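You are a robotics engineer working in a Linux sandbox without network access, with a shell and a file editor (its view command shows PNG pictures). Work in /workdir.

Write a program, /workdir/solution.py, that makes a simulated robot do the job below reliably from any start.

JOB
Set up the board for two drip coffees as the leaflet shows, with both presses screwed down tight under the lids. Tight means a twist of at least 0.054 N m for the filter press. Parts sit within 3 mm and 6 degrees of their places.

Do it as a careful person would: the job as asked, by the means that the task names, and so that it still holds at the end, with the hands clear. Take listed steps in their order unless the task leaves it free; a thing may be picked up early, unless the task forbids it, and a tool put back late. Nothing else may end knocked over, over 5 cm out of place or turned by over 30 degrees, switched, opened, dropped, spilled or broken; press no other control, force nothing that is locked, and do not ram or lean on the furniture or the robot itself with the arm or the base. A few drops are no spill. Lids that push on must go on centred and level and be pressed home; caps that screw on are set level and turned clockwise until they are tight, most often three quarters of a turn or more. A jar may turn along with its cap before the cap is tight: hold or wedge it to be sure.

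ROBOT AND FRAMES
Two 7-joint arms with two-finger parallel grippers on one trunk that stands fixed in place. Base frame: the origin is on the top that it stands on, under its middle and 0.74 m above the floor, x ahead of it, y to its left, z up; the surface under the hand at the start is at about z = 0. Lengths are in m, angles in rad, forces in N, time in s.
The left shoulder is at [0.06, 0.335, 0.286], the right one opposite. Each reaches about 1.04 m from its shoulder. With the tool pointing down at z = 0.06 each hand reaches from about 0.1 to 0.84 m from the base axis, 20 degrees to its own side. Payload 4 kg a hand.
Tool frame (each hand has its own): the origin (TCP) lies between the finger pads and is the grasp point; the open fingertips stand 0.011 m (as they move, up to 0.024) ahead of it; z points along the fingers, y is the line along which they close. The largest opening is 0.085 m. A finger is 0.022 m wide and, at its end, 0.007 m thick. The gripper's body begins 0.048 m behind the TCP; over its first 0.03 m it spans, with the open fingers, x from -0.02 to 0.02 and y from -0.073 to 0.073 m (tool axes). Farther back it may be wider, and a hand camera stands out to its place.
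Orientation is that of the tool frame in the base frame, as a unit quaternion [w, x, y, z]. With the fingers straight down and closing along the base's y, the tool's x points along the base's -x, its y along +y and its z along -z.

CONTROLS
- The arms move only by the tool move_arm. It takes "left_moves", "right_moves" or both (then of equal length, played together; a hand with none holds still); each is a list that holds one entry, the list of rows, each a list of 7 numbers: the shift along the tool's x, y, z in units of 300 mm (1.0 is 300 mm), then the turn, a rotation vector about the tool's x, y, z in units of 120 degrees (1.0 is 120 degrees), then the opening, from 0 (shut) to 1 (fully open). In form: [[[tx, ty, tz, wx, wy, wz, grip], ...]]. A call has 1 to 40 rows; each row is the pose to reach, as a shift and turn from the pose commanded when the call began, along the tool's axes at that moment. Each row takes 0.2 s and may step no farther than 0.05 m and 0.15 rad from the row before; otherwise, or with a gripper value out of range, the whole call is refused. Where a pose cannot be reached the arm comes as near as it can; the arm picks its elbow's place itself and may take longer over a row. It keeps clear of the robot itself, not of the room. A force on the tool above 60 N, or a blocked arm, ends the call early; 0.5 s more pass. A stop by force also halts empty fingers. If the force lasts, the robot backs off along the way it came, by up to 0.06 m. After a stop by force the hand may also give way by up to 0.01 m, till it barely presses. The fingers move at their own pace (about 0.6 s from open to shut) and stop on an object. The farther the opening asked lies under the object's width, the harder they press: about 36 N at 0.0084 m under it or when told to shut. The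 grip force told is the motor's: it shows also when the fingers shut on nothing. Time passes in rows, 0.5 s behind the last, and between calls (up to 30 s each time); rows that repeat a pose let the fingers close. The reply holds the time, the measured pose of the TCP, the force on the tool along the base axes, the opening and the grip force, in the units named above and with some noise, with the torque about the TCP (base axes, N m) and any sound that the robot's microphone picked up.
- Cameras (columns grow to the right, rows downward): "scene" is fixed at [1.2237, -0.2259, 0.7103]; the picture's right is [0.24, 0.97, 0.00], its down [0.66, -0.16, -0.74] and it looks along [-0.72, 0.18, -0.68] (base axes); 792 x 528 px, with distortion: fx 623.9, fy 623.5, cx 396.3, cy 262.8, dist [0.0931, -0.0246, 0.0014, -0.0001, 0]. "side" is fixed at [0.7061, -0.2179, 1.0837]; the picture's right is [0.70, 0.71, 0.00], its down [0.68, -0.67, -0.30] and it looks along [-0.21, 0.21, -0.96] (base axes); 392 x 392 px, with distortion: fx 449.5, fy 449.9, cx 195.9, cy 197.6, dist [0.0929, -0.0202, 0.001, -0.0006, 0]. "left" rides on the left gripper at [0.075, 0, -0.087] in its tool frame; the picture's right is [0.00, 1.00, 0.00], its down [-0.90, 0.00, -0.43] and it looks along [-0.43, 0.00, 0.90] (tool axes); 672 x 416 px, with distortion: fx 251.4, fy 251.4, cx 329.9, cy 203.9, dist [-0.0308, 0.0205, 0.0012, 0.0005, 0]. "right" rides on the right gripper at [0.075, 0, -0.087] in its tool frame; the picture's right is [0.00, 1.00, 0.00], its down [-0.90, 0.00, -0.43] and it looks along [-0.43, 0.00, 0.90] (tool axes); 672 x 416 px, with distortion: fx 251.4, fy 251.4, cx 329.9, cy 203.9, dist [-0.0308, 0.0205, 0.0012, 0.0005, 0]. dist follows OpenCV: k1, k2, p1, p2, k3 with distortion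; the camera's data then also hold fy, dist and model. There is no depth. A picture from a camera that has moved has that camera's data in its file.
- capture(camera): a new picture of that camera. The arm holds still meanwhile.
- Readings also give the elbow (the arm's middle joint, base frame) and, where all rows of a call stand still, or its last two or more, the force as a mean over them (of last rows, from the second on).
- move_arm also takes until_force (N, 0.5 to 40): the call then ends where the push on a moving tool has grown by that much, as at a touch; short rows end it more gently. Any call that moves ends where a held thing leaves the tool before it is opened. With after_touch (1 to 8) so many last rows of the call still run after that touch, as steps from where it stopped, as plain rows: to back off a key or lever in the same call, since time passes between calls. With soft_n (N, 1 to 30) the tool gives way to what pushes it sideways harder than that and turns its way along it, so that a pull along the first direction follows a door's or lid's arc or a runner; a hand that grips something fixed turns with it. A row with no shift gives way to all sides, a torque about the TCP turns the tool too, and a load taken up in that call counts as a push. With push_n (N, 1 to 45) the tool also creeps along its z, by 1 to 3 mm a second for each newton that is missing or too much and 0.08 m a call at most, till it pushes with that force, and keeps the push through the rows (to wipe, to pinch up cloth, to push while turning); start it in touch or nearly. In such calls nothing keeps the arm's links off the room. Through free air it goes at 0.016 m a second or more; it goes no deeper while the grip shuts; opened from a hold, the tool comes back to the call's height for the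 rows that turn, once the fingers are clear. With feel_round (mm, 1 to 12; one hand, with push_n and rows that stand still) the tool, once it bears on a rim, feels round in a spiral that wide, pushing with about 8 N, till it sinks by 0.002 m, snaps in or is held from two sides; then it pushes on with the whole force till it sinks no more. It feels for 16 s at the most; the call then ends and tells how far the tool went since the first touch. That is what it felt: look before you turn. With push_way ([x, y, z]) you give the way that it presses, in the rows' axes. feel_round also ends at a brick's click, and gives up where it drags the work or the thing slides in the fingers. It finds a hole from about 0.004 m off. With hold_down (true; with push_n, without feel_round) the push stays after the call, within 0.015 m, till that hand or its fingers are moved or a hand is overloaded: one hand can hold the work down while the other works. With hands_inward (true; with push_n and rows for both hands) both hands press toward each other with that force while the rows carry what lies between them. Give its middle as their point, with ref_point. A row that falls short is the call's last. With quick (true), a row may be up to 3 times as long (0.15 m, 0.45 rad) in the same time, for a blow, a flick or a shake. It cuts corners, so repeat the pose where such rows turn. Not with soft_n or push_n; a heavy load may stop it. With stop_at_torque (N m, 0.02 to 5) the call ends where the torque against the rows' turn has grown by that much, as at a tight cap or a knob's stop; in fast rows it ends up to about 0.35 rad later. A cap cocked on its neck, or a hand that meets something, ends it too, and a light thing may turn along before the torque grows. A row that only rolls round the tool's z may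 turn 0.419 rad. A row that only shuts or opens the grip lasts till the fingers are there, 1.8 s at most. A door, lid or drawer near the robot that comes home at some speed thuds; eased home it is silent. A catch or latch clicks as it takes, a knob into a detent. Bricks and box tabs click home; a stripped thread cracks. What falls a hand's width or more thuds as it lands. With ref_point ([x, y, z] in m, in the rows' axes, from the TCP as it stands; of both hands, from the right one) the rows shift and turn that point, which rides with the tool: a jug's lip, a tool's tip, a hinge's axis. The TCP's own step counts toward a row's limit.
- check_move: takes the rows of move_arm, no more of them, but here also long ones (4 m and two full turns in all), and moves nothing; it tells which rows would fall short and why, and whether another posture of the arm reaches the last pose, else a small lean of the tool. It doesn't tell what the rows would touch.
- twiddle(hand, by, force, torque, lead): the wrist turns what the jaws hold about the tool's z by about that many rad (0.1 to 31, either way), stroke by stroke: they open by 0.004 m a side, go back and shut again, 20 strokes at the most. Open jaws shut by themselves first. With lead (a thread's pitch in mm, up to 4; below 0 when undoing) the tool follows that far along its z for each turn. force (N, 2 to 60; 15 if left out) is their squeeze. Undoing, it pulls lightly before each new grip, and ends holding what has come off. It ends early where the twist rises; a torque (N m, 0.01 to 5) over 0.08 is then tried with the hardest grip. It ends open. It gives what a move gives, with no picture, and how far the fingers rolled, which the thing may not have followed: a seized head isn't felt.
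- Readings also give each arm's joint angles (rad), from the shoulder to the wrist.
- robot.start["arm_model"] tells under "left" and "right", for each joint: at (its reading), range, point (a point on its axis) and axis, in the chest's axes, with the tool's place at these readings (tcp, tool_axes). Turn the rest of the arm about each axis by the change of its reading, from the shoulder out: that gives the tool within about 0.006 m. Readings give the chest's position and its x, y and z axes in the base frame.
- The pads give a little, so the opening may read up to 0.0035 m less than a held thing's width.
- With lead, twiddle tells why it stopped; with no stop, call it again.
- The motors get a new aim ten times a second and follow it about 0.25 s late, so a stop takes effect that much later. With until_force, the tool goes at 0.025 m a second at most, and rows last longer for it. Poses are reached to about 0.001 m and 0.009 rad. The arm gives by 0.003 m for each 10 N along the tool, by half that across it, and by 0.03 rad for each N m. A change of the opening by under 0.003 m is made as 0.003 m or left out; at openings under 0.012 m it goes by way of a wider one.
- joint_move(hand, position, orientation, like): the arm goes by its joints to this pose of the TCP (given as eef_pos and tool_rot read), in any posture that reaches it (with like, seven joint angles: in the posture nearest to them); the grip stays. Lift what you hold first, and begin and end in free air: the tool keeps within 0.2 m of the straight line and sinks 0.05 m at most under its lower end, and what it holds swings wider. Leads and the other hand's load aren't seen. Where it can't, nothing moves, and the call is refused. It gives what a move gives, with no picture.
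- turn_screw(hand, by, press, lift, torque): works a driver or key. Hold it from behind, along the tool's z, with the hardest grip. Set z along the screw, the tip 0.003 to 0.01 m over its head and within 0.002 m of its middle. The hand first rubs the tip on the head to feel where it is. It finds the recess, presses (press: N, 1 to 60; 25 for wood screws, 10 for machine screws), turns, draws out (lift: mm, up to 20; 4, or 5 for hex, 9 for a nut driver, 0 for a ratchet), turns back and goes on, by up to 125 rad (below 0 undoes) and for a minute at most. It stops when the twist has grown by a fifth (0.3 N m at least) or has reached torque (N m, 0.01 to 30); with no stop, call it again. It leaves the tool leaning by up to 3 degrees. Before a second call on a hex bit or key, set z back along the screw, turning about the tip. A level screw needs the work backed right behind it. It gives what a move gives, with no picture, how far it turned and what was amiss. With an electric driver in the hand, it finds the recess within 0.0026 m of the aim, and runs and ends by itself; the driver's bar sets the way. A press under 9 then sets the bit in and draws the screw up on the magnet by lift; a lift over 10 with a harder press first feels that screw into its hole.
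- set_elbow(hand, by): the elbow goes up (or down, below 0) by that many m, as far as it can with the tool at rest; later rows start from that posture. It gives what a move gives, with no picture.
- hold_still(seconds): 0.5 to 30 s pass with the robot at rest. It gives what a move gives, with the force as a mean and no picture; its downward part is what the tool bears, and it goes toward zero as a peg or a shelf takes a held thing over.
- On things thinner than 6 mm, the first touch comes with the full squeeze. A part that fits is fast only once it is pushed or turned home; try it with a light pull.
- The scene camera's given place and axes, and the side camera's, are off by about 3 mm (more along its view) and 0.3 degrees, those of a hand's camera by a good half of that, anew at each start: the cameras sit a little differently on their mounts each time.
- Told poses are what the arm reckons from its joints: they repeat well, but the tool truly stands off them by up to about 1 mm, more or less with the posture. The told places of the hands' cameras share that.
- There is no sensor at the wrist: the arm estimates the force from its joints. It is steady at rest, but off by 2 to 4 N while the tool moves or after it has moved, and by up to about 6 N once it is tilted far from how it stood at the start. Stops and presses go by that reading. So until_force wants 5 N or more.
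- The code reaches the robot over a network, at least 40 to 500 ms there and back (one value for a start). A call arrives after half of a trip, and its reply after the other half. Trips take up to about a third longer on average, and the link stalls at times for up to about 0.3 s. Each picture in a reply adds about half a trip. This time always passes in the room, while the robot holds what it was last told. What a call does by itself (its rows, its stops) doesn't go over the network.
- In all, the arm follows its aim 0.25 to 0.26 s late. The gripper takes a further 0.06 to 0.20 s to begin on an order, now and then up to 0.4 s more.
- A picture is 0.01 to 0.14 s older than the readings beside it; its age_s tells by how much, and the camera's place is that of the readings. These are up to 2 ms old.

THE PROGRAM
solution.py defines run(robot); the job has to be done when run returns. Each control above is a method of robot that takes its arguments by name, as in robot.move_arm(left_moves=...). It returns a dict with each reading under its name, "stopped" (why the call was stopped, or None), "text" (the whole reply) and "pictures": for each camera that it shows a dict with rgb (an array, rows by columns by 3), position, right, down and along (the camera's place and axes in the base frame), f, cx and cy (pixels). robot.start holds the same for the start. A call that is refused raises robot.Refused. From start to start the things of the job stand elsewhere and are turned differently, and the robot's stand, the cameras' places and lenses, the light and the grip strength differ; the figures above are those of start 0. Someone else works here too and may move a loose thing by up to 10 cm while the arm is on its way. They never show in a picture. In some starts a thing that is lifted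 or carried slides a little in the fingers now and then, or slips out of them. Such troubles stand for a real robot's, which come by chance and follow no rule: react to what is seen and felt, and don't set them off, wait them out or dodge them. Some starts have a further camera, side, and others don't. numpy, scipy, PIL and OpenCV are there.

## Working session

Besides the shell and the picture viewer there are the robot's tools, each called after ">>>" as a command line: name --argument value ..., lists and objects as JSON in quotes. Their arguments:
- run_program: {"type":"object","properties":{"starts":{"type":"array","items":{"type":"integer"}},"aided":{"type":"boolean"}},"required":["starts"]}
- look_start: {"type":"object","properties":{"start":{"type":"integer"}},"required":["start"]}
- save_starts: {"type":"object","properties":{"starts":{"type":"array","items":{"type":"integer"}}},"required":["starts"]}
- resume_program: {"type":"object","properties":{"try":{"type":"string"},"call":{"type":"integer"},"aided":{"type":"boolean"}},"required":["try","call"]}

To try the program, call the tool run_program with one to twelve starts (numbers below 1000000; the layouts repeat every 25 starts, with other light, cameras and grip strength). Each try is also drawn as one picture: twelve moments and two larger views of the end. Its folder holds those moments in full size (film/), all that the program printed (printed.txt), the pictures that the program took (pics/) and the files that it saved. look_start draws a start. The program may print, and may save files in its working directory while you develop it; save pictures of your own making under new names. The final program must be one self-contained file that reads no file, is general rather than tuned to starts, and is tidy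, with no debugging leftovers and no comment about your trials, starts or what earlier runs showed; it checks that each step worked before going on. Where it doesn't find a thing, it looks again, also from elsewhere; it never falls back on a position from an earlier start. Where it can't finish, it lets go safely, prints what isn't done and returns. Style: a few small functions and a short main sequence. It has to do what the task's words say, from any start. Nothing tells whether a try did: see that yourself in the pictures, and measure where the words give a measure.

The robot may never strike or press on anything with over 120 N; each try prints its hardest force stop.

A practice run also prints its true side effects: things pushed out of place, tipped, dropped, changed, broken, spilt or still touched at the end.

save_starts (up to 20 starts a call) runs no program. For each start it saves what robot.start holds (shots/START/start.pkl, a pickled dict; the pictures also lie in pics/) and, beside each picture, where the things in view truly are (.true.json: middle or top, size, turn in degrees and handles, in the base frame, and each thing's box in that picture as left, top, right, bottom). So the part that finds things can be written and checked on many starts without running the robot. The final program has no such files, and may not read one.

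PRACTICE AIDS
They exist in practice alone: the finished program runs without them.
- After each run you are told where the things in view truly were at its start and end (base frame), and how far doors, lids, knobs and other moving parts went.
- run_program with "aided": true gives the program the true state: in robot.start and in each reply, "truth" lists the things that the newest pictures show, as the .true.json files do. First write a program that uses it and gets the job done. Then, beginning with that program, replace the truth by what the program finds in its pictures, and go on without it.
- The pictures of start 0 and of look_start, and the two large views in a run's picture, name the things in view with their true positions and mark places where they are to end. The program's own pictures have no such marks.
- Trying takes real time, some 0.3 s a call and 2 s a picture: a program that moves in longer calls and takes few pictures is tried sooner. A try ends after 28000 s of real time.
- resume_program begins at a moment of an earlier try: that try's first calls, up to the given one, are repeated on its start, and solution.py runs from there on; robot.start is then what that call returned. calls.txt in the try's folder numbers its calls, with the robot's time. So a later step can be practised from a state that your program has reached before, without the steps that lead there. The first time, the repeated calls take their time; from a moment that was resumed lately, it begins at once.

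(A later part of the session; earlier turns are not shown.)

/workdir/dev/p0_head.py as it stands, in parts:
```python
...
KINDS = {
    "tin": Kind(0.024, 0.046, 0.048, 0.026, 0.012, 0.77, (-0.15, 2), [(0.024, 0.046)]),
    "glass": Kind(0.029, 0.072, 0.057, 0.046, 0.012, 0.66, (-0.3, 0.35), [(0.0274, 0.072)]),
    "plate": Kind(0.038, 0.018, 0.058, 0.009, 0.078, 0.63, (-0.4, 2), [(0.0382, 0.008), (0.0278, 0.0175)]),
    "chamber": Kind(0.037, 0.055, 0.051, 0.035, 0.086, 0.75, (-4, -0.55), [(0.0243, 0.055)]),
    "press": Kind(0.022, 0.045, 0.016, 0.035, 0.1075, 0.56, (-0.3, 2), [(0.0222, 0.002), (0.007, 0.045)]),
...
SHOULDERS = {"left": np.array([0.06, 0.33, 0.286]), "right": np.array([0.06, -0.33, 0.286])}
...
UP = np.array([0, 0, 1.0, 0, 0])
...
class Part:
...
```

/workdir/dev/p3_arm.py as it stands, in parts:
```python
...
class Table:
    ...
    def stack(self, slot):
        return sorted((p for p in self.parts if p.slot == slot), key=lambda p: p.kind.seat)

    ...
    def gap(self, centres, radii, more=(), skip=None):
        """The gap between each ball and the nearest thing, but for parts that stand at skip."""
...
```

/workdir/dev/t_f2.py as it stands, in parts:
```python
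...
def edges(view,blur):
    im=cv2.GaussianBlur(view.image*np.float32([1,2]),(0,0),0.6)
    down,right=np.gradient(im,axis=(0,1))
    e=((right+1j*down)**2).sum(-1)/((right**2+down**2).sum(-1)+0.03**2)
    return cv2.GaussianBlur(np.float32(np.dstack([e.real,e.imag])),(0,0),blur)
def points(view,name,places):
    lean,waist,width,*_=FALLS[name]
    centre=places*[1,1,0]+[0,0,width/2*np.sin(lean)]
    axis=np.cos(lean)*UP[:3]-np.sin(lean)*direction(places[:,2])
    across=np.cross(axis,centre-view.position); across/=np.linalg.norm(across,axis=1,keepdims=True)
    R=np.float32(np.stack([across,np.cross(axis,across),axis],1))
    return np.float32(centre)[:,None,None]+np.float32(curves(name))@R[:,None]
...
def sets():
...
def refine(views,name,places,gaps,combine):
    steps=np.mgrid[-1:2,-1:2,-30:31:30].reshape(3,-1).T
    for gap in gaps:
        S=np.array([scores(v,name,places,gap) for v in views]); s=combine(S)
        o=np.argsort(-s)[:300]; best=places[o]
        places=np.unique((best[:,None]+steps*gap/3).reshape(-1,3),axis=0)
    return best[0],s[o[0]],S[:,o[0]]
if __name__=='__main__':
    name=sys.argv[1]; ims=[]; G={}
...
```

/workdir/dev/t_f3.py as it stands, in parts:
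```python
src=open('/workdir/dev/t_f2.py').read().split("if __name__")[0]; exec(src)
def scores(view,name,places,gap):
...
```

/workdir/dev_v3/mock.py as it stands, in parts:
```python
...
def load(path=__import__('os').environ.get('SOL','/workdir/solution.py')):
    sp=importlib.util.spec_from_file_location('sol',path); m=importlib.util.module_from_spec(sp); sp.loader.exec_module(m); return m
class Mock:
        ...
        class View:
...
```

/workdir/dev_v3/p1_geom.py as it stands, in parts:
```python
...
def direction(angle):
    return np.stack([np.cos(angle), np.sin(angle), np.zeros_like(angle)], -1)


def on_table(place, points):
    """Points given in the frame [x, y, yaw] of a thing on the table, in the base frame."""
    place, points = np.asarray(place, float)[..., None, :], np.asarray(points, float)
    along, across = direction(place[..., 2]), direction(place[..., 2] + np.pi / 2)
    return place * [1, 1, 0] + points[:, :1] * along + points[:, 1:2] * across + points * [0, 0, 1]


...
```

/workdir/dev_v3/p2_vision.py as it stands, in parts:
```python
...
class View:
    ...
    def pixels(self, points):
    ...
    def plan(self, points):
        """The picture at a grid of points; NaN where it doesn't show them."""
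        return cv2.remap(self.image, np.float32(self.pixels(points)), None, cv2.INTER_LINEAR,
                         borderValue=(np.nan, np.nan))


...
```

```bash
cd /workdir && cat > dev/t_f4.py <<'E'
src=open('/workdir/dev/t_f2.py').read().split("if __name__")[0]; exec(src)
FALLS={'glass':(1.501,0.04,0.0524,[(0.0225,0),(0.022,0.007),(0.028,0.0725)],[(0.0232,0.004,0.0282,0.066)]),
 'lid':(2.25,0.007,0.0564,[(0.0286,0.007),(0.02,0)],[]),
 'press':(1.885,0.001,0.0444,[(0.0215,0.001),(0.005,0.046)],[(0.0045,0.012,0.0045,0.029),(0.0073,0.036,0.0073,0.043)])}
def curves(name):
    lean,waist,width,rings,sides=FALLS[name]
    c=[direction(np.linspace(0,2*np.pi,17))*r+[0,0,h] for r,h in rings]
    c+=[np.linspace((s*r0,0,h0),(s*r1,0,h1),17) for r0,h0,r1,h1 in sides for s in(-1,1)]
    return np.array(c)-[0,0,waist]
def scores(view,name,places,gap):
    E=edges(view,max(0.3,0.5*gap*view.picture['f']/view.position[2])); s=[]
    for part in np.array_split(places,len(places)//4000+1):
        px=np.float32(view.pixels(points(view,name,part)))
        t=np.diff(px,axis=2)@np.complex64([1,1j]); mid=(px[:,:,1:]+px[:,:,:-1])/2
        T=(cv2.remap(E,mid.reshape(len(part),-1,2),None,cv2.INTER_LINEAR)@np.complex64([1,1j])).reshape(t.shape)
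        s.append(-(T*np.conj(t*t)/(abs(t)+1e-6)).real.sum(2)/(abs(t).sum(2)+1e-6))
    return np.concatenate(s)
def greyness(views,spots):
    ring=0.055*direction(np.linspace(0,2*np.pi,12,endpoint=False)); core=0.008*direction(np.arange(4)*np.pi/2)
    g=[]
    for v in views:
        a=v.plan(spots[:,None]+np.vstack([core,ring])+[0,0,0.02])[...,1]
        g.append(a[:,:4].mean(1)-np.sort(a[:,4:],1)[:,7])
    return np.sort(np.nan_to_num(g,nan=-1),0)[-3:].mean(0),np.array(g)
if __name__=='__main__':
  import warnings; warnings.simplefilter('ignore')
  for tag,table,C,fallen in sets():
    views=[View(load(c['png'])) for c in C]
    spots=on_table(table.leaflet,np.mgrid[-0.65:0.65:0.008,-0.65:0:0.008,0:1].reshape(3,-1).T)
    spots=spots[table.gap(spots+[0,0,0.01],0.012)>0]
    _,g=greyness(views,spots); m=np.nan_to_num(np.nanmedian(g,0),nan=-1)*(np.isfinite(g).sum(0)>1)
    o=np.argsort(-m); r=np.argsort(o)
    print(tag,len(spots),{n:(int(r[d<0.012].min()),round(float(m[d<0.012].max()),3)) for n,p in fallen.items() for d in[np.hypot(*(spots-p)[:,:2].T)] if (d<0.012).any()},'thr',[int((m>t).sum()) for t in(0.02,0.04,0.06)])
E
python3 dev/t_f4.py
```

```text
25a 10690 {'glass': (69, 0.024), 'lid': (7, 0.073), 'press': (1, 0.087)} thr [103, 38, 14]
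25b 10690 {'glass': (41, 0.044), 'lid': (1, 0.13), 'press': (13, 0.079)} thr [145, 52, 26]
30a 10692 {'glass': (44, 0.041), 'lid': (0, 0.12), 'press': (8, 0.074)} thr [130, 46, 19]
30b 10692 {'glass': (1, 0.098), 'lid': (0, 0.115), 'press': (10, 0.085)} thr [163, 76, 43]
34a 10677 {'glass': (7, 0.097), 'lid': (0, 0.132), 'press': (20, 0.086)} thr [178, 100, 66]
34b 10677 {'glass': (5, 0.098), 'lid': (2, 0.108), 'press': (20, 0.088)} thr [135, 81, 58]
35a 10690 {'lid': (0, 0.117), 'glass': (94, 0.031), 'press': (8, 0.098)} thr [196, 61, 29]
35b 10690 {'lid': (6, 0.137), 'glass': (100, 0.042), 'press': (22, 0.106)} thr [242, 107, 58]
36a 10695 {'lid': (1, 0.13), 'glass': (41, 0.044), 'press': (17, 0.073)} thr [146, 52, 29]
36b 10695 {'lid': (0, 0.146), 'glass': (31, 0.051), 'press': (12, 0.079)} thr [171, 51, 23]
38a 10882 {'glass': (13, 0.087), 'lid': (0, 0.138), 'press': (21, 0.076)} thr [192, 92, 57]
38b 10882 {'glass': (24, 0.08), 'lid': (1, 0.117), 'press': (17, 0.084)} thr [192, 98, 60]
42a 10527 {'glass': (4, 0.077), 'press': (0, 0.09)} thr [138, 72, 21]
42b 10527 {'glass': (3, 0.088), 'press': (13, 0.076)} thr [102, 53, 32]
```

```bash
cd /workdir && cat > dev/t_f5.py <<'E'
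src=open('/workdir/dev/t_f4.py').read().split("if __name__=='__main__':\n  import")[0]; exec(src)
import warnings; warnings.simplefilter('ignore')
def find(views,table,name):
    spots=on_table(table.leaflet,np.mgrid[-0.7:0.7:0.008,-0.65:0:0.008,0:1].reshape(3,-1).T)
    spots=spots[table.gap(spots+[0,0,0.01],0.012)>0]
    _,g=greyness(views,spots); m=np.nan_to_num(np.nanmedian(g,0),nan=-1)*(np.isfinite(g).sum(0)>1)
    spots=spots[np.argsort(-m)[:200]]; yaws=np.arange(0,6.28,np.pi/12)
    places=(spots[:,None]+direction(yaws)*(KINDS[name].height/2-FALLS[name][1])+yaws[:,None]*[0,0,1]).reshape(-1,3)
    return refine(views,name,places,0.008*0.7**np.arange(5),lambda S:np.sort(S.mean(2),0)[-3:].mean(0))
for name in FALLS:
  for tag,table,C,fallen in sets():
    if name not in fallen: continue
    views=[View(load(c['png'])) for c in C]; base=list(table.parts); t0=time.time()
    others=[Part('plate',p*[1,1,0]) for n,p in fallen.items() if n!=name]; me=[Part('plate',fallen[name]*[1,1,0])]
    table.parts=base+others; b,s,S=find(views,table,name); t0=time.time()-t0
    table.parts=base+others+me; b1,s1,S1=find(views,table,name)
    table.parts=[p for p in base if p.name!=name]+others+me; b2,s2,S2=find(views,table,name)
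    table.parts=base+me; b3,s3,S3=find(views,table,name)
    top=lambda S:S[np.argsort(-S.mean(1))[:3]].mean(0).round(2)
    print(name,tag,((b-fallen[name])[:2]*1000).round(0),round(np.degrees(b[2])%360),f'{s:.2f} | none {s1:.2f} standing {s2:.2f} other fallen {s3:.2f}',top(S),top(S1),f'{t0:.1f}s',flush=True)
E
python3 dev/t_f5.py
```

```text
glass 25a [-2. -2.] 59 0.35 | none 0.23 standing 0.31 other fallen 0.27 [0.29 0.22 0.31 0.3  0.6 ] [0.24 0.1  0.07 0.6  0.13] 3.9s
glass 25b [ 257. -109.] 270 0.26 | none 0.26 standing 0.28 other fallen 0.26 [ 0.21  0.19 -0.    0.17  0.74] [ 0.21  0.19 -0.    0.17  0.74] 3.7s
glass 30a [-0.  6.] 247 0.48 | none 0.23 standing 0.25 other fallen 0.24 [0.5  0.17 0.46 0.61 0.65] [0.43 0.43 0.04 0.11 0.13] 3.7s
glass 30b [-318.  -76.] 184 0.22 | none 0.22 standing 0.22 other fallen 0.25 [0.07 0.03 0.   0.59 0.38] [0.07 0.03 0.   0.59 0.38] 3.5s
glass 34a [4. 1.] 190 0.28 | none 0.21 standing 0.21 other fallen 0.24 [ 0.21 -0.01  0.53  0.36  0.32] [ 0.16  0.12  0.04 -0.05  0.77] 3.1s
glass 34b [434. 378.] 125 0.20 | none 0.20 standing 0.20 other fallen 0.26 [0.26 0.32 0.37 0.06 0.01] [0.26 0.32 0.37 0.06 0.01] 3.1s
glass 35a [-2. -1.] 24 0.34 | none 0.28 standing 0.29 other fallen 0.28 [0.16 0.08 0.44 0.53 0.47] [ 0.15  0.2   0.15 -0.01  0.89] 3.6s
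glass 35b [ 194. -107.] 269 0.36 | none 0.36 standing 0.36 other fallen 0.36 [ 0.31  0.25 -0.01  0.48  0.79] [ 0.31  0.25 -0.01  0.48  0.79] 3.8s
glass 36a [ 3. -1.] 90 0.43 | none 0.20 standing 0.29 other fallen 0.31 [0.48 0.37 0.47 0.35 0.48] [0.28 0.38 0.   0.19 0.14] 3.5s
glass 36b [ 258. -179.] 284 0.17 | none 0.17 standing 0.24 other fallen 0.34 [ 0.19  0.15 -0.01  0.15  0.39] [ 0.19  0.15 -0.01  0.15  0.39] 3.9s
glass 38a [-7. -1.] 21 0.56 | none 0.27 standing 0.33 other fallen 0.27 [0.47 0.36 0.66 0.54 0.75] [0.14 0.28 0.35 0.26 0.32] 3.6s
glass 38b [-293. -190.] 85 0.31 | none 0.31 standing 0.32 other fallen 0.23 [ 0.94  0.62  0.03 -0.05 -0.01] [ 0.94  0.62  0.03 -0.05 -0.01] 3.6s
glass 42a [ 6. -0.] 159 0.45 | none 0.18 standing 0.27 other fallen 0.20 [0.39 0.09 0.55 0.62 0.58] [0.15 0.11 0.1  0.03 0.5 ] 3.5s
glass 42b [ 162. -173.] 78 0.22 | none 0.22 standing 0.31 other fallen 0.22 [-0.    0.03  0.31  0.38  0.4 ] [-0.    0.03  0.31  0.38  0.4 ] 3.5s
lid 25a [-9. -5.] 205 0.69 | none 0.32 standing 0.53 other fallen 0.55 [0.68 0.7 ] [0.25 0.38] 1.7s
lid 25b [ 953. -288.] 353 0.42 | none 0.42 standing 0.54 other fallen 0.42 [0.36 0.47] [0.36 0.47] 1.8s
lid 30a [562. -57.] 297 0.50 | none 0.50 standing 0.54 other fallen 0.50 [0.44 0.56] [0.44 0.56] 1.8s
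lid 30b [571. -60.] 280 0.43 | none 0.43 standing 0.52 other fallen 0.46 [0.42 0.44] [0.42 0.44] 1.9s
lid 34a [8. 5.] 37 0.56 | none 0.43 standing 0.43 other fallen 0.43 [0.51 0.61] [0.4  0.46] 1.6s
lid 34b [-422. -213.] 276 0.52 | none 0.52 standing 0.63 other fallen 0.46 [0.5  0.54] [0.5  0.54] 1.4s
lid 35a [ 9. -0.] 3 0.55 | none 0.46 standing 0.57 other fallen 0.49 [0.48 0.63] [0.41 0.5 ] 1.9s
lid 35b [ 513. -324.] 7 0.50 | none 0.50 standing 0.50 other fallen 0.50 [0.38 0.61] [0.38 0.61] 1.8s
lid 36a [10. -1.] 323 0.68 | none 0.37 standing 0.53 other fallen 0.44 [0.71 0.65] [0.35 0.38] 1.9s
lid 36b [-281. -112.] 274 0.31 | none 0.31 standing 0.56 other fallen 0.42 [0.29 0.33] [0.29 0.33] 2.0s
lid 38a [3. 5.] 28 0.53 | none 0.37 standing 0.52 other fallen 0.40 [0.53 0.53] [0.35 0.4 ] 1.8s
lid 38b [139.   6.] 164 0.34 | none 0.34 standing 0.57 other fallen 0.38 [0.44 0.24] [0.44 0.24] 2.1s
press 25a [-21.   4.] 161 0.52 | none 0.35 standing 0.44 other fallen 0.40 [0.27 0.41 0.44 0.59 0.68 0.74] [ 0.22 -0.77  0.77  0.53  0.66  0.7 ] 4.5s
press 25b [1018. -219.] 142 0.31 | none 0.31 standing 0.31 other fallen 0.39 [0.19 0.09 0.44 0.28 0.58 0.3 ] [0.19 0.09 0.44 0.28 0.58 0.3 ] 4.0s
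press 30a [18. -3.] 355 0.61 | none 0.50 standing 0.50 other fallen 0.50 [0.2  0.25 0.86 0.9  0.68 0.76] [-0.18  0.08  0.74  0.74  0.79  0.82] 3.9s
press 30b [-156. -277.] 172 0.47 | none 0.47 standing 0.47 other fallen 0.47 [-0.04 -0.08  0.63  0.71  0.73  0.85] [-0.04 -0.08  0.63  0.71  0.73  0.85] 4.1s
press 34a [ 17. -12.] 322 0.66 | none 0.34 standing 0.38 other fallen 0.39 [0.27 0.42 0.91 0.9  0.64 0.82] [ 0.22 -0.12  0.8   0.22  0.89  0.06] 3.4s
press 34b [-551. -116.] 187 0.39 | none 0.39 standing 0.40 other fallen 0.37 [ 0.08 -0.09  0.65  0.45  0.92  0.35] [ 0.08 -0.09  0.65  0.45  0.92  0.35] 3.5s
press 35a [24.  4.] 9 0.68 | none 0.42 standing 0.53 other fallen 0.39 [0.3  0.54 0.94 0.92 0.73 0.66] [-0.09 -0.15  0.74  0.48  0.76  0.8 ] 3.7s
press 35b [-525. -228.] 183 0.40 | none 0.40 standing 0.42 other fallen 0.56 [ 0.17 -0.45  0.8   0.75  0.87  0.28] [ 0.17 -0.45  0.8   0.75  0.87  0.28] 3.7s
press 36a [-15.  -9.] 212 0.58 | none 0.50 standing 0.50 other fallen 0.50 [0.31 0.36 0.74 0.84 0.73 0.51] [-0.3  -0.15  0.98  0.93  0.89  0.69] 3.9s
press 36b [ 219. -164.] 185 0.51 | none 0.51 standing 0.51 other fallen 0.51 [ 0.3  -0.6   0.91  0.9   0.86  0.69] [ 0.3  -0.6   0.91  0.9   0.86  0.69] 3.8s
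press 38a [  2. -20.] 279 0.60 | none 0.37 standing 0.37 other fallen 0.49 [0.4  0.2  0.85 0.92 0.54 0.66] [ 0.15 -0.18  0.86  0.25  0.86  0.29] 3.8s
press 38b [358. 228.] 185 0.33 | none 0.33 standing 0.33 other fallen 0.48 [-0.07  0.23  0.24  0.24  0.75  0.6 ] [-0.07  0.23  0.24  0.24  0.75  0.6 ] 3.6s
press 42a [ 178. -627.] 112 0.54 | none 0.54 standing 0.54 other fallen 0.54 [-0.27  0.02  0.94  0.91  0.92  0.75] [-0.27  0.02  0.94  0.91  0.92  0.75] 3.7s
press 42b [ 108. -769.] 108 0.43 | none 0.43 standing 0.43 other fallen 0.43 [-0.18 -0.01  0.89  0.69  0.72  0.45] [-0.18 -0.01  0.89  0.69  0.72  0.45] 4.0s
```

```bash
cd /workdir && cat > dev/t_f5.py <<'E'
src=open('/workdir/dev/t_f4.py').read().split("if __name__=='__main__':\n  import")[0]; exec(src)
import warnings; warnings.simplefilter('ignore')
def combine(S):
    o=np.argsort(S.mean(2),0)[-3:]; c=np.take_along_axis(S,o[...,None],0).mean(0)
    return np.sqrt(np.maximum(c,0)).mean(1)**2
def find(views,table,name):
    spots=on_table(table.leaflet,np.mgrid[-0.7:0.7:0.008,-0.65:0:0.008,0:1].reshape(3,-1).T)
    spots=spots[table.gap(spots+[0,0,0.01],0.012)>0]
    _,g=greyness(views,spots); m=np.nan_to_num(np.nanmedian(g,0),nan=-1)*(np.isfinite(g).sum(0)>1)
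    top=np.argsort(-m)[:120]; yaws=np.arange(0,6.28,np.pi/12)
    places=(spots[top,None]+direction(yaws)*(KINDS[name].height/2-FALLS[name][1])+yaws[:,None]*[0,0,1]).reshape(-1,3)
    b,s,S=refine(views,name,places,0.008*0.7**np.arange(5),combine)
    return b,s,S,m[np.hypot(*(spots-b)[:,:2].T)<0.025].max(initial=0),m.max()
for name in sys.argv[1:]:
  for tag,table,C,fallen in sets():
    if name not in fallen: continue
    views=[View(load(c['png'])) for c in C]; base=list(table.parts); t0=time.time()
    others=[Part('plate',p*[1,1,0]) for n,p in fallen.items() if n!=name]; me=[Part('plate',fallen[name]*[1,1,0])]
    table.parts=base+others; b,s,S,g,G=find(views,table,name); t0=time.time()-t0
    table.parts=base+others+me; b1,s1,S1,g1,G1=find(views,table,name)
    table.parts=[p for p in base if p.name!=name]+others+me; b2,s2,S2,*_=find(views,table,name)
    table.parts=base+me; b3,s3,S3,*_=find(views,table,name); table.parts=base
    top=lambda S:S[np.argsort(-S.mean(1))[:3]].mean(0).round(2)
    print(name,tag,((b-fallen[name])[:2]*1000).round(0),round(np.degrees(b[2])%360),f'{s:.2f} g{g:.2f} | none {s1:.2f} g{g1:.2f} G{G1:.2f} standing {s2:.2f} other fallen {s3:.2f}',top(S),top(S1),b1[:2].round(2),flush=True)
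E
(python3 dev/t_f5.py glass > /tmp/a.txt & python3 dev/t_f5.py lid press > /tmp/b.txt; wait); cat /tmp/a.txt /tmp/b.txt
```

```text
glass 25a [-2. -2.] 59 0.33 g0.03 | none 0.20 g0.03 G0.07 standing 0.30 other fallen 0.25 [0.29 0.23 0.31 0.31 0.59] [0.25 0.29 0.11 0.13 0.26] [ 0.62 -0.22]
glass 25b [-4. -4.] 59 0.32 g0.05 | none 0.19 g0.05 G0.09 standing 0.26 other fallen 0.24 [0.39 0.2  0.32 0.19 0.6 ] [0.21 0.15 0.01 0.18 0.68] [ 1.18 -0.21]
glass 30a [-0.  6.] 247 0.46 g0.04 | none 0.19 g0.02 G0.06 standing 0.23 other fallen 0.19 [0.5  0.17 0.46 0.62 0.64] [0.41 0.44 0.04 0.11 0.13] [ 0.93 -0.09]
glass 30b [2. 5.] 248 0.53 g0.09 | none 0.17 g0.02 G0.07 standing 0.18 other fallen 0.21 [0.43 0.27 0.64 0.59 0.79] [0.19 0.2  0.11 0.09 0.3 ] [ 0.72 -0.18]
glass 34a [4. 2.] 193 0.24 g0.10 | none 0.16 g0.02 G0.04 standing 0.21 other fallen 0.20 [0.23 0.03 0.44 0.42 0.22] [0.19 0.13 0.07 0.23 0.18] [-0.11  0.05]
glass 34b [-1. -4.] 8 0.34 g0.10 | none 0.19 g0.03 G0.04 standing 0.19 other fallen 0.20 [0.59 0.28 0.13 0.62 0.21] [0.19 0.12 0.17 0.29 0.2 ] [0.46 0.21]
glass 35a [-2. -1.] 25 0.31 g0.04 | none 0.21 g0.04 G0.06 standing 0.25 other fallen 0.25 [0.17 0.09 0.44 0.53 0.46] [ 0.18  0.19  0.22  0.88 -0.1 ] [1.18 0.31]
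glass 35b [-3. -0.] 25 0.33 g0.04 | none 0.31 g0.04 G0.16 standing 0.31 other fallen 0.30 [0.17 0.08 0.42 0.49 0.68] [0.21 0.22 0.06 0.52 0.75] [1.19 0.11]
glass 36a [ 3. -1.] 90 0.43 g0.05 | none 0.17 g0.04 G0.10 standing 0.28 other fallen 0.30 [0.48 0.37 0.47 0.35 0.48] [0.27 0.38 0.01 0.18 0.16] [ 0.82 -0.13]
glass 36b [ 1. -1.] 91 0.44 g0.06 | none 0.14 g0.05 G0.06 standing 0.23 other fallen 0.33 [0.49 0.33 0.46 0.54 0.39] [0.12 0.12 0.08 0.21 0.18] [ 0.82 -0.14]
glass 38a [-8. -1.] 21 0.55 g0.08 | none 0.26 g0.06 G0.06 standing 0.33 other fallen 0.26 [0.47 0.36 0.66 0.54 0.75] [0.14 0.28 0.35 0.26 0.32] [ 0.95 -0.09]
glass 38b [-5. -3.] 20 0.48 g0.10 | none 0.20 g0.06 G0.09 standing 0.31 other fallen 0.21 [0.32 0.31 0.54 0.69 0.62] [0.37 0.27 0.06 0.15 0.25] [ 0.95 -0.1 ]
glass 42a [ 5. -0.] 158 0.41 g0.07 | none 0.15 g0.02 G0.05 standing 0.26 other fallen 0.17 [0.39 0.09 0.54 0.62 0.58] [0.06 0.13 0.13 0.15 0.34] [0.46 0.36]
glass 42b [6. 0.] 158 0.43 g0.09 | none 0.18 g0.02 G0.08 standing 0.30 other fallen 0.18 [0.34 0.15 0.55 0.54 0.71] [0.14 0.14 0.08 0.52 0.15] [-0.03 -0.24]
lid 25a [-9. -5.] 205 0.69 g0.10 | none 0.34 g0.02 G0.07 standing 0.53 other fallen 0.55 [0.68 0.7 ] [0.22 0.48] [0.63 0.11]
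lid 25b [-10.  -6.] 212 0.58 g0.12 | none 0.42 g0.03 G0.09 standing 0.54 other fallen 0.42 [0.56 0.59] [0.42 0.41] [ 1.23 -0.2 ]
lid 30a [562. -57.] 297 0.50 g0.06 | none 0.50 g0.06 G0.06 standing 0.54 other fallen 0.50 [0.44 0.56] [0.44 0.56] [ 0.72 -0.17]
lid 30b [-1. -6.] 262 0.45 g0.11 | none 0.43 g0.05 G0.07 standing 0.52 other fallen 0.46 [0.44 0.45] [0.42 0.44] [ 0.73 -0.17]
lid 34a [8. 5.] 37 0.56 g0.14 | none 0.43 g0.02 G0.04 standing 0.43 other fallen 0.39 [0.51 0.61] [0.4  0.46] [ 0.22 -0.21]
lid 34b [7. 6.] 33 0.55 g0.12 | none 0.42 g0.03 G0.04 standing 0.63 other fallen 0.46 [0.49 0.61] [0.42 0.42] [0.46 0.19]
lid 35a [ 9. -0.] 3 0.55 g0.11 | none 0.36 g0.02 G0.06 standing 0.56 other fallen 0.48 [0.48 0.63] [0.37 0.36] [ 1.23 -0.17]
lid 35b [9. 2.] 359 0.58 g0.14 | none 0.49 g0.05 G0.16 standing 0.50 other fallen 0.49 [0.57 0.6 ] [0.4  0.59] [ 1.22 -0.2 ]
lid 36a [10. -1.] 323 0.68 g0.15 | none 0.37 g0.04 G0.10 standing 0.53 other fallen 0.43 [0.71 0.65] [0.35 0.38] [ 0.82 -0.13]
lid 36b [ 9. -2.] 324 0.73 g0.15 | none 0.31 g0.06 G0.06 standing 0.56 other fallen 0.42 [0.71 0.75] [0.29 0.33] [ 0.57 -0.07]
lid 38a [3. 5.] 28 0.53 g0.14 | none 0.37 g0.03 G0.06 standing 0.52 other fallen 0.40 [0.53 0.53] [0.35 0.4 ] [0.4  0.06]
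lid 38b [4. 4.] 30 0.65 g0.13 | none 0.34 g0.06 G0.09 standing 0.57 other fallen 0.38 [0.6  0.69] [0.44 0.24] [ 0.95 -0.09]
press 25a [-21.   4.] 161 0.51 g0.08 | none 0.30 g0.03 G0.07 standing 0.41 other fallen 0.40 [0.27 0.41 0.44 0.59 0.68 0.74] [0.17 0.51 0.2  0.24 0.24 0.54] [ 0.62 -0.24]
press 25b [-20.   3.] 164 0.52 g0.08 | none 0.29 g0.05 G0.09 standing 0.29 other fallen 0.35 [0.39 0.21 0.79 0.88 0.56 0.42] [0.19 0.09 0.45 0.27 0.58 0.3 ] [ 1.18 -0.21]
press 30a [18. -2.] 356 0.57 g0.08 | none 0.40 g0.06 G0.06 standing 0.40 other fallen 0.44 [0.23 0.24 0.84 0.89 0.67 0.76] [ 0.18 -0.37  0.79  0.57  0.8   0.66] [ 0.74 -0.16]
press 30b [20. -2.] 356 0.60 g0.08 | none 0.35 g0.02 G0.07 standing 0.35 other fallen 0.40 [0.52 0.37 0.77 0.64 0.64 0.72] [ 0.12 -0.39  0.5   0.64  0.66  0.83] [ 0.7 -0.2]
press 34a [ 17. -12.] 322 0.63 g0.08 | none 0.30 g0.02 G0.04 standing 0.37 other fallen 0.36 [0.27 0.42 0.91 0.9  0.64 0.82] [ 0.16 -0.43  0.42  0.47  0.93  0.33] [ 0.19 -0.22]
press 34b [ 20. -11.] 326 0.65 g0.09 | none 0.33 g0.02 G0.04 standing 0.38 other fallen 0.33 [0.43 0.49 0.85 0.82 0.66 0.7 ] [0.06 0.14 0.44 0.67 0.41 0.51] [-0.11  0.02]
press 35a [24.  5.] 10 0.67 g0.11 | none 0.29 g0.04 G0.06 standing 0.51 other fallen 0.35 [0.35 0.52 0.93 0.9  0.71 0.68] [0.13 0.14 0.28 0.63 0.34 0.36] [1.18 0.29]
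press 35b [25.  2.] 3 0.66 g0.10 | none 0.30 g0.05 G0.16 standing 0.41 other fallen 0.54 [0.28 0.44 0.89 0.92 0.83 0.76] [0.19 0.1  0.46 0.26 0.57 0.37] [ 1.17 -0.21]
press 36a [-15. -10.] 213 0.56 g0.07 | none 0.43 g0.04 G0.10 standing 0.43 other fallen 0.43 [0.31 0.37 0.72 0.85 0.72 0.5 ] [ 0.14 -0.62  0.67  0.9   0.74  0.86] [ 0.6  -0.06]
press 36b [-16.  -9.] 212 0.50 g0.07 | none 0.50 g0.04 G0.06 standing 0.50 other fallen 0.50 [0.26 0.15 0.73 0.87 0.72 0.49] [ 0.34 -0.61  0.87  0.9   0.87  0.69] [ 0.32 -0.09]
press 38a [  2. -20.] 279 0.57 g0.08 | none 0.30 g0.03 G0.06 standing 0.31 other fallen 0.43 [0.4  0.21 0.85 0.91 0.53 0.66] [ 0.16 -0.23  0.86  0.26  0.84  0.29] [0.4  0.01]
press 38b [ -0. -21.] 280 0.66 g0.07 | none 0.27 g0.04 G0.09 standing 0.27 other fallen 0.40 [0.47 0.48 0.83 0.82 0.64 0.75] [-0.09  0.22  0.28  0.25  0.75  0.57] [0.86 0.11]
press 42a [-20.   4.] 165 0.52 g0.08 | none 0.50 g0.03 G0.05 standing 0.50 other fallen 0.50 [0.29 0.58 0.76 0.87 0.33 0.41] [ 0.24 -0.82  0.82  0.93  0.9   0.91] [ 0.3  -0.22]
press 42b [ 122. -826.] 297 0.37 g0.03 | none 0.37 g0.03 G0.08 standing 0.37 other fallen 0.35 [ 0.16 -0.56  0.7   0.44  0.75  0.77] [ 0.16 -0.56  0.7   0.44  0.75  0.77] [ 0.22 -0.37]
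```

```bash
cd /workdir && python3 /tmp/b.py 2>&1 | grep -v "grips" | cut -c1-330
```

```text
   n78 t103.0 ['swing', 'follow', 'travel', 'seat'] w0.0476 from [0.606 0.233 0.18 ] at [0.558 0.174 0.183] stopped (left hand -> {('tin', (0.582, 0.211, 0.023), 0)}
   n221 t263.5 ['move', 'go', 'lower', 'set_aside'] w0.0567 from [ 0.18  -0.087  0.118] at [ 0.181 -0.088  0.059] stopped in row 4 ( -> {('plate', (0.179, -0.089, 0.009), 0)}
   n84 t137.2 ['swing', 'follow', 'travel', 'set_aside'] w0.0476 from [0.643 0.242 0.181] at [0.442 0.055 0.181] stopped (left hand -> {('tin', (0.449, 0.01, 0.023), 0)}
   n318 t485.0 ['move', 'go', 'pick', 'fetch'] w0.0508 from [ 0.176 -0.111  0.056] at [ 0.176 -0.112  0.142] stopped in row 5 ( -> {('chamber', (0.175, -0.111, 0.028), 0)}
   n370 t555.5 ['swing', 'follow', 'travel', 'seat'] w0.0508 from [ 0.175 -0.111  0.18 ] at [0.221 0.022 0.214] stopped (right han -> {('chamber', (0.262, -0.03, 0.028), 0)}
   n451 t678.3 ['move', 'go', 'follow', 'travel'] w0.0503 from [0.436 0.052 0.18 ] at [0.436 0.052 0.146] stopped in row 1 ( -> {('chamber', (0.404, 0.092, 0.028), 0)}
   n222 t258.6 ['swing', 'follow', 'travel', 'set_aside'] w0.0568 from [0.831 0.219 0.18 ] at [0.817 0.195 0.184] stopped (left hand -> {('plate', (0.806, 0.218, 0.009), 0)}
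   n529 t742.0 ['move', 'go', 'follow', 'travel'] w0.0 from [0.188 0.247 0.175] at [0.189 0.244 0.18 ] stopped in row 1 ( -> {('tin', (0.188, 0.172, 0.035), 0), ('chamber', (0.18, 0.256, 0.114), 0), ('press', (0.18, 0.256, 0.128), 0), ('glass', (0.182, 0.255, 0.048), 0), ('plate', (0.181, 0.255, 0.087), 0)}
   n212 t333.7 ['move', 'go', 'pick', 'fetch'] w0.0576 from [ 0.193 -0.101  0.029] at [ 0.193 -0.101  0.105] stopped in row 5 ( -> {('plate', (0.19, -0.101, 0.009), 0)}
   n293 t392.9 ['move', 'go', 'pick', 'fetch'] w0.0504 from [ 0.179 -0.004  0.055] at [ 0.179 -0.004  0.145] stopped in row 5 ( -> {('chamber', (0.115, -0.01, 0.028), 0), ('chamber', (0.116, -0.01, 0.028), 0)}
   n397 t531.7 ['swing', 'follow', 'travel', 'seat'] w0.0508 from [ 0.278 -0.059  0.299] at [ 0.381 -0.01   0.301] stopped (left hand -> {('chamber', (0.369, -0.01, 0.028), 0)}
   n429 t607.9 ['move', 'go', 'follow', 'travel'] w0.0 from [0.205 0.101 0.174] at [0.205 0.1   0.18 ] stopped in row 1 ( -> {('plate', (0.196, 0.106, 0.087), 0), ('glass', (0.196, 0.107, 0.048), 0), ('chamber', (0.196, 0.106, 0.114), 0), ('tin', (0.281, 0.109, 0.035), 0), ('press', (0.196, 0.106, 0.128), 0)}
   n1134 t1812.5 ['move', 'go', 'pick', 'fetch'] w0.0147 from [0.282 0.038 0.047] at [0.283 0.038 0.12 ] stopped in row 5 ( -> {('lid', (0.251, 0.011, 0.015), 129)}
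   n281 t377.7 ['move', 'go', 'pick', 'fetch'] w0.0567 from [0.489 0.222 0.028] at [0.489 0.222 0.109] stopped in row 5 ( -> {('plate', (0.489, 0.222, 0.009), 0)}
   n171 t299.6 ['move', 'go', 'pick', 'fetch'] w0.0568 from [0.232 0.476 0.068] at [0.232 0.477 0.148] stopped in row 5 ( -> {('glass', (0.249, 0.397, 0.026), 86), ('press', (0.341, 0.469, 0.023), 0)}
   n258 t391.5 ['move', 'go', 'pick', 'fetch'] w0.0576 from [ 0.261 -0.375  0.03 ] at [ 0.261 -0.376  0.12 ] stopped in row 5 ( -> {('plate', (0.258, -0.382, 0.009), 0)}
   n484 t703.8 ['swing', 'follow', 'travel', 'seat'] w0.0508 from [0.348 0.284 0.24 ] at [0.332 0.279 0.249] stopped (right han -> {('press', (0.355, 0.201, 0.023), 0)}
   n84 t170.8 ['move', 'go', 'pick', 'fetch'] w0.0472 from [ 0.754 -0.063  0.049] at [ 0.754 -0.062  0.12 ] stopped in row 5 ( -> {('press', (0.675, -0.046, 0.023), 0), ('tin', (0.753, -0.068, 0.023), 0)}
   n92 t157.1 ['move', 'put_down', 'seat', 'install'] w0.0472 from [0.443 0.166 0.149] at [0.497 0.143 0.097] stopped in row 4 ( -> {('tin', (0.496, 0.143, 0.035), 0)}
   n117 t198.0 ['swing', 'follow', 'travel', 'run'] w0.0143 from [ 0.651 -0.1    0.18 ] at [ 0.628 -0.113  0.118] stopped (left hand -> {('lid', (0.637, -0.003, 0.015), 129)}
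   n133 t272.7 ['swing', 'follow', 'travel', 'run'] w0.0144 from [ 0.396 -0.478  0.211] at [ 0.293 -0.515  0.184] stopped (left hand -> set()
```

```bash
cd /workdir && cat > dev/pf.py <<'E'
# lean: of its axis from upright; waist: height and width of the circle by which it is gripped;
# match: least score; rings and sides: its edges, by radius and height.
Fall = namedtuple("Fall", "lean waist width match rings sides")
FALLS = {
    "glass": Fall(1.5, 0.04, 0.054, 0.2, [(0.0225, 0), (0.022, 0.007), (0.028, 0.0725)], [(0.0232, 0.004, 0.0282, 0.066)]),
    "press": Fall(1.885, 0.001, 0.0444, 0.3, [(0.0215, 0.001), (0.005, 0.046)],
                  [(0.0045, 0.012, 0.0045, 0.029), (0.0073, 0.036, 0.0073, 0.043)]),
    "lid": Fall(2.25, 0.007, 0.0564, 0.4, [(0.0286, 0.007), (0.02, 0)], []),
}


def greyness(views, spots):
    """How much less green than its surroundings each spot looks in many of the views."""
    circle = direction(np.linspace(0, 2 * np.pi, 12, endpoint=False))
    inner, outer = (np.array([view.plan(spots[:, None] + radius * circle + [0, 0, 0.02])[..., 1] for view in views])
                    for radius in (0.008, 0.055))
    return np.ma.median(np.ma.masked_invalid(inner.mean(-1) - np.median(outer, -1)), 0).filled(0)


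def fallen_edges(fall, places, eye):
    """Lines along the edges of a part that lies with its waist at x, y and its foot towards yaw."""
    lines = [direction(np.linspace(0, 2 * np.pi, 17)) * radius + [0, 0, height] for radius, height in fall.rings]
    lines += [np.linspace((s * r0, 0, h0), (s * r1, 0, h1), 17) for r0, h0, r1, h1 in fall.sides for s in (-1, 1)]
    waist = places * [1, 1, 0] + [0, 0, fall.width / 2 * np.sin(fall.lean)]
    axis = np.cos(fall.lean) * UP[:3] - np.sin(fall.lean) * direction(places[:, 2])
    across = np.cross(axis, waist - eye)
    across /= np.linalg.norm(across, axis=1, keepdims=True)
    axes = np.stack([across, np.cross(axis, across), axis], 1)
    return (waist - fall.waist * axis)[:, None, None] + np.array(lines) @ axes[:, None]


def edge_match(view, lines, blur):
    """How well the picture's edges run along each line, up to 1."""
    down, right = np.gradient(cv2.GaussianBlur(view.image * np.float32([1, 2]), (0, 0), 0.6), axis=(0, 1))
    edges = ((right + 1j * down) ** 2).sum(-1) / ((right ** 2 + down ** 2).sum(-1) + 0.03 ** 2)
    edges = cv2.GaussianBlur(np.dstack([edges.real, edges.imag]), (0, 0), blur * view.picture["f"] / view.position[2])
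    pixels = np.float32(view.pixels(lines))
    middles = (pixels[:, :, 1:] + pixels[:, :, :-1]) / 2
    pieces = np.diff(pixels, axis=2) @ [1, 1j] + 1e-6
    seen = (cv2.remap(edges, middles.reshape(len(lines), -1, 2), None, cv2.INTER_LINEAR) @ [1, 1j]).reshape(pieces.shape)
    return -(seen * pieces.conj() ** 2 / abs(pieces)).real.sum(-1) / abs(pieces).sum(-1)


def find_fallen(views, name, spots):
    """The best place [x, y, yaw] for a fallen part with its middle near a spot, and its score."""
    fall, yaws = FALLS[name], np.arange(0, 2 * np.pi, np.pi / 12)
    places = spots[:, None] + direction(yaws) * (KINDS[name].height / 2 - fall.waist) + yaws[:, None] * [0, 0, 1]
    steps = np.mgrid[-1:2, -1:2, -30:31:30].reshape(3, -1).T
    for gap in 0.008 * 0.7 ** np.arange(5):
        places = np.unique(places.reshape(-1, 3), axis=0)
        matches = np.array([edge_match(view, fallen_edges(fall, places, view.position), gap / 2) for view in views])
        clearest = np.argsort(matches.mean(2), 0)[-1 - len(views) // 6:, :, None]
        matches = np.take_along_axis(matches, clearest, 0).mean(0)
        scores = 0.7 * matches.mean(1) + 0.3 * matches.min(1)
        best = places[np.argsort(-scores)[:150]]
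        places = best[:, None] + steps * gap / 3
    return best[0], scores.max()
E
cat > dev/t_f6.py <<'E'
src=open('/workdir/dev/t_f2.py').read().split("if __name__")[0]; exec(src); exec(open('/workdir/dev/pf.py').read())
def find(views,table,name):
    spots=on_table(table.leaflet,np.mgrid[-0.7:0.7:0.008,-0.65:0:0.008,0:1].reshape(3,-1).T)
    spots=spots[table.gap(spots+[0,0,0.01],0.012)>0]; m=greyness(views,spots)
    b,s=find_fallen(views,name,spots[np.argsort(-m)[:100]])
    return b,s,m[np.hypot(*(spots-b)[:,:2].T)<0.025].max(initial=0)
S=list(sets())
for name in sys.argv[1:]:
  for (tag,table,C,fallen),(_,_,C2,_) in zip(S[::2],S[1::2]):
    if name not in fallen: continue
    views=[View(load(c['png'])) for c in C+C2]; base=list(table.parts); t0=time.time()
    others=[Part('plate',p*[1,1,0]) for n,p in fallen.items() if n!=name]; me=[Part('plate',fallen[name]*[1,1,0])]
    table.parts=base+others; b,s,g=find(views,table,name); t0=time.time()-t0
    table.parts=base+others+me; b1,s1,g1=find(views,table,name)
    table.parts=[p for p in base if p.name!=name]+others+me; b2,s2,_=find(views,table,name)
    table.parts=base+me; b3,s3,_=find(views,table,name); table.parts=base
    print(name,tag,((b-fallen[name])[:2]*1000).round(0),round(np.degrees(b[2])%360),f'{s:.2f} g{g:.2f} | none {s1:.2f} g{g1:.2f} standing {s2:.2f} other fallen {s3:.2f}',b1[:2].round(2),round(t0),flush=True)
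E
(python3 dev/t_f6.py glass > /tmp/a.txt & python3 dev/t_f6.py lid press > /tmp/b.txt; wait); cat /tmp/a.txt /tmp/b.txt
```

```text
glass 25a [ 256. -167.] 88 0.24 g0.06 | none 0.24 g0.06 standing 0.33 other fallen 0.26 [ 1.18 -0.26] 5
glass 30a [1. 5.] 246 0.47 g0.08 | none 0.18 g0.04 standing 0.21 other fallen 0.20 [ 0.71 -0.18] 5
glass 34a [-1. -2.] 12 0.31 g0.10 | none 0.21 g0.05 standing 0.27 other fallen 0.21 [-0.11  0.02] 4
glass 35a [ 193. -170.] 92 0.29 g0.06 | none 0.29 g0.06 standing 0.29 other fallen 0.29 [ 1.18 -0.27] 4
glass 36a [ 1. -2.] 91 0.43 g0.06 | none 0.21 g0.03 standing 0.26 other fallen 0.33 [ 0.8  -0.15] 4
glass 38a [-8. -3.] 19 0.52 g0.11 | none 0.20 g0.07 standing 0.33 other fallen 0.22 [ 0.96 -0.09] 4
glass 42a [ 2. -0.] 158 0.45 g0.09 | none 0.18 g0.02 standing 0.29 other fallen 0.18 [ 0.29 -0.17] 4
lid 25a [-9. -4.] 206 0.70 g0.12 | none 0.46 g0.05 standing 0.62 other fallen 0.46 [ 1.23 -0.18] 3
lid 30a [986.  91.] 1 0.53 g0.03 | none 0.53 g0.03 standing 0.61 other fallen 0.50 [ 1.15 -0.02] 3
lid 34a [8. 6.] 35 0.59 g0.12 | none 0.43 g0.03 standing 0.63 other fallen 0.48 [0.46 0.19] 3
lid 35a [9. 1.] 2 0.62 g0.15 | none 0.47 g0.06 standing 0.60 other fallen 0.53 [ 1.22 -0.2 ] 3
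lid 36a [ 9. -3.] 324 0.76 g0.15 | none 0.43 g0.06 standing 0.58 other fallen 0.46 [ 0.81 -0.13] 3
lid 38a [4. 4.] 32 0.67 g0.13 | none 0.34 g0.07 standing 0.58 other fallen 0.46 [ 0.96 -0.09] 3
press 25a [-21.   2.] 165 0.53 g0.08 | none 0.35 g0.07 standing 0.40 other fallen 0.41 [ 1.18 -0.21] 5
press 30a [19. -3.] 356 0.59 g0.08 | none 0.34 g0.06 standing 0.44 other fallen 0.39 [ 0.72 -0.17] 5
press 34a [ 19. -11.] 325 0.63 g0.09 | none 0.30 g0.04 standing 0.48 other fallen 0.32 [-0.1   0.02] 4
press 35a [23.  7.] 13 0.61 g0.10 | none 0.33 g0.06 standing 0.46 other fallen 0.45 [ 1.18 -0.22] 5
press 36a [-15.  -9.] 213 0.57 g0.08 | none 0.29 g0.04 standing 0.29 other fallen 0.45 [ 0.31 -0.24] 5
press 38a [  2. -19.] 284 0.63 g0.07 | none 0.26 g0.03 standing 0.27 other fallen 0.36 [0.52 0.29] 4
press 42a [-22.   5.] 170 0.55 g0.08 | none 0.32 g0.02 standing 0.30 other fallen 0.30 [ 0.28 -0.16] 4
```

```bash
cd /workdir && cat > dev/t_f7.py <<'E'
src=open('/workdir/dev/t_f2.py').read().split("if __name__")[0]; exec(src)
def odd(views,table,rin,rout,q,margin,k):
    spots=on_table(table.leaflet,np.mgrid[-0.7:0.7:0.008,-0.65:0:0.008,0:1].reshape(3,-1).T)
    walls=table.walls()
    spots=spots[(table.gap(spots+[0,0,0.01],margin)>0)&(spots@walls[:,:3].T<walls[:,3]).all(1)]
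    circle = direction(np.linspace(0, 2 * np.pi, 12, endpoint=False))
    inner, outer = (np.array([view.plan(spots[:, None] + radius * circle + [0, 0, 0.02]) for view in views])@np.float32([k,1]) for radius in (rin, rout))
    g=np.ma.median(np.ma.masked_invalid(inner.mean(-1) - np.sort(outer, -1)[...,q]), 0).filled(0)
    o=np.argsort(-g); spots=np.c_[spots[o,:2],g[o]]; out=[]
    for _ in range(12):
        out.append(spots[0]); spots=spots[np.linalg.norm((spots-spots[0])[:,:2],axis=1)>0.05]
    return np.array(out)
S=list(sets()); D=[]
for (tag,table,C,fallen),(_,_,C2,_) in zip(S[::2],S[1::2]):
    table.free_points=[np.zeros(3),*SHOULDERS.values()]+[p.foot for p in table.parts]+[np.array([0.42,0.2,0]),np.array([0.42,-0.15,0])]
    D.append((table,[View(load(c['png'])) for c in C+C2],fallen))
for cfg in [(0.008,0.055,6,0.012,0),(0.008,0.05,8,0.012,0),(0.008,0.05,8,0.02,0),(0.008,0.05,9,0.02,0),(0.008,0.05,8,0.02,0.1),(0.008,0.05,8,0.02,0.2),(0.005,0.05,8,0.02,0.1)]:
    r=[]
    for table,views,fallen in D:
        o=odd(views,table,*cfg); d={n:np.hypot(*(o[:,:2]-p[:2]).T) for n,p in fallen.items()}
        false=np.min(list(d.values()),0)>0.035
        r.append(' '.join(f'{n[0]}{false[:np.argmax(x<0.035)].sum() if x.min()<0.035 else "-"}' for n,x in sorted(d.items()))+f' f{o[false][0,2]:.2f}')
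    print(cfg,' | '.join(r),flush=True)
E
python3 dev/t_f7.py
```

```text
(0.008, 0.055, 6, 0.012, 0) g5 l0 p0 f0.07 | g1 l0 p0 f0.08 | g0 l0 p0 f0.06 | g2 l0 p0 f0.06 | g0 l0 p0 f0.05 | g0 l0 p0 f0.07 | g0 p0 f0.06
(0.008, 0.05, 8, 0.012, 0) g1 l0 p0 f0.06 | g0 l0 p0 f0.04 | g0 l0 p0 f0.03 | g3 l0 p0 f0.04 | g1 l0 p0 f0.08 | g0 l0 p0 f0.08 | g0 p0 f0.02
(0.008, 0.05, 8, 0.02, 0) g0 l0 p0 f0.02 | g0 l0 p0 f0.02 | g0 l0 p0 f0.03 | g3 l0 p0 f0.04 | g0 l0 p0 f0.02 | g0 l0 p0 f0.08 | g0 p0 f0.01
(0.008, 0.05, 9, 0.02, 0) g0 l0 p0 f0.02 | g0 l0 p0 f0.02 | g0 l0 p0 f0.02 | g- l0 p0 f0.03 | g0 l0 p0 f0.01 | g0 l0 p0 f0.03 | g0 p0 f0.01
(0.008, 0.05, 8, 0.02, 0.1) g1 l1 p0 f0.05 | g0 l0 p0 f0.02 | g0 l0 p0 f0.06 | g4 l0 p1 f0.08 | g0 l0 p0 f0.02 | g0 l0 p1 f0.10 | g0 p0 f0.03
(0.008, 0.05, 8, 0.02, 0.2) g0 l- p0 f0.03 | g0 l0 p0 f0.03 | g0 l0 p0 f0.03 | g1 l0 p1 f0.10 | g0 l0 p0 f0.03 | g0 l1 p2 f0.13 | g0 p1 f0.05
(0.005, 0.05, 8, 0.02, 0.1) g0 l0 p0 f0.04 | g0 l0 p0 f0.03 | g0 l0 p0 f0.07 | g7 l0 p0 f0.09 | g0 l0 p0 f0.02 | g0 l0 p1 f0.11 | g0 p0 f0.03
```

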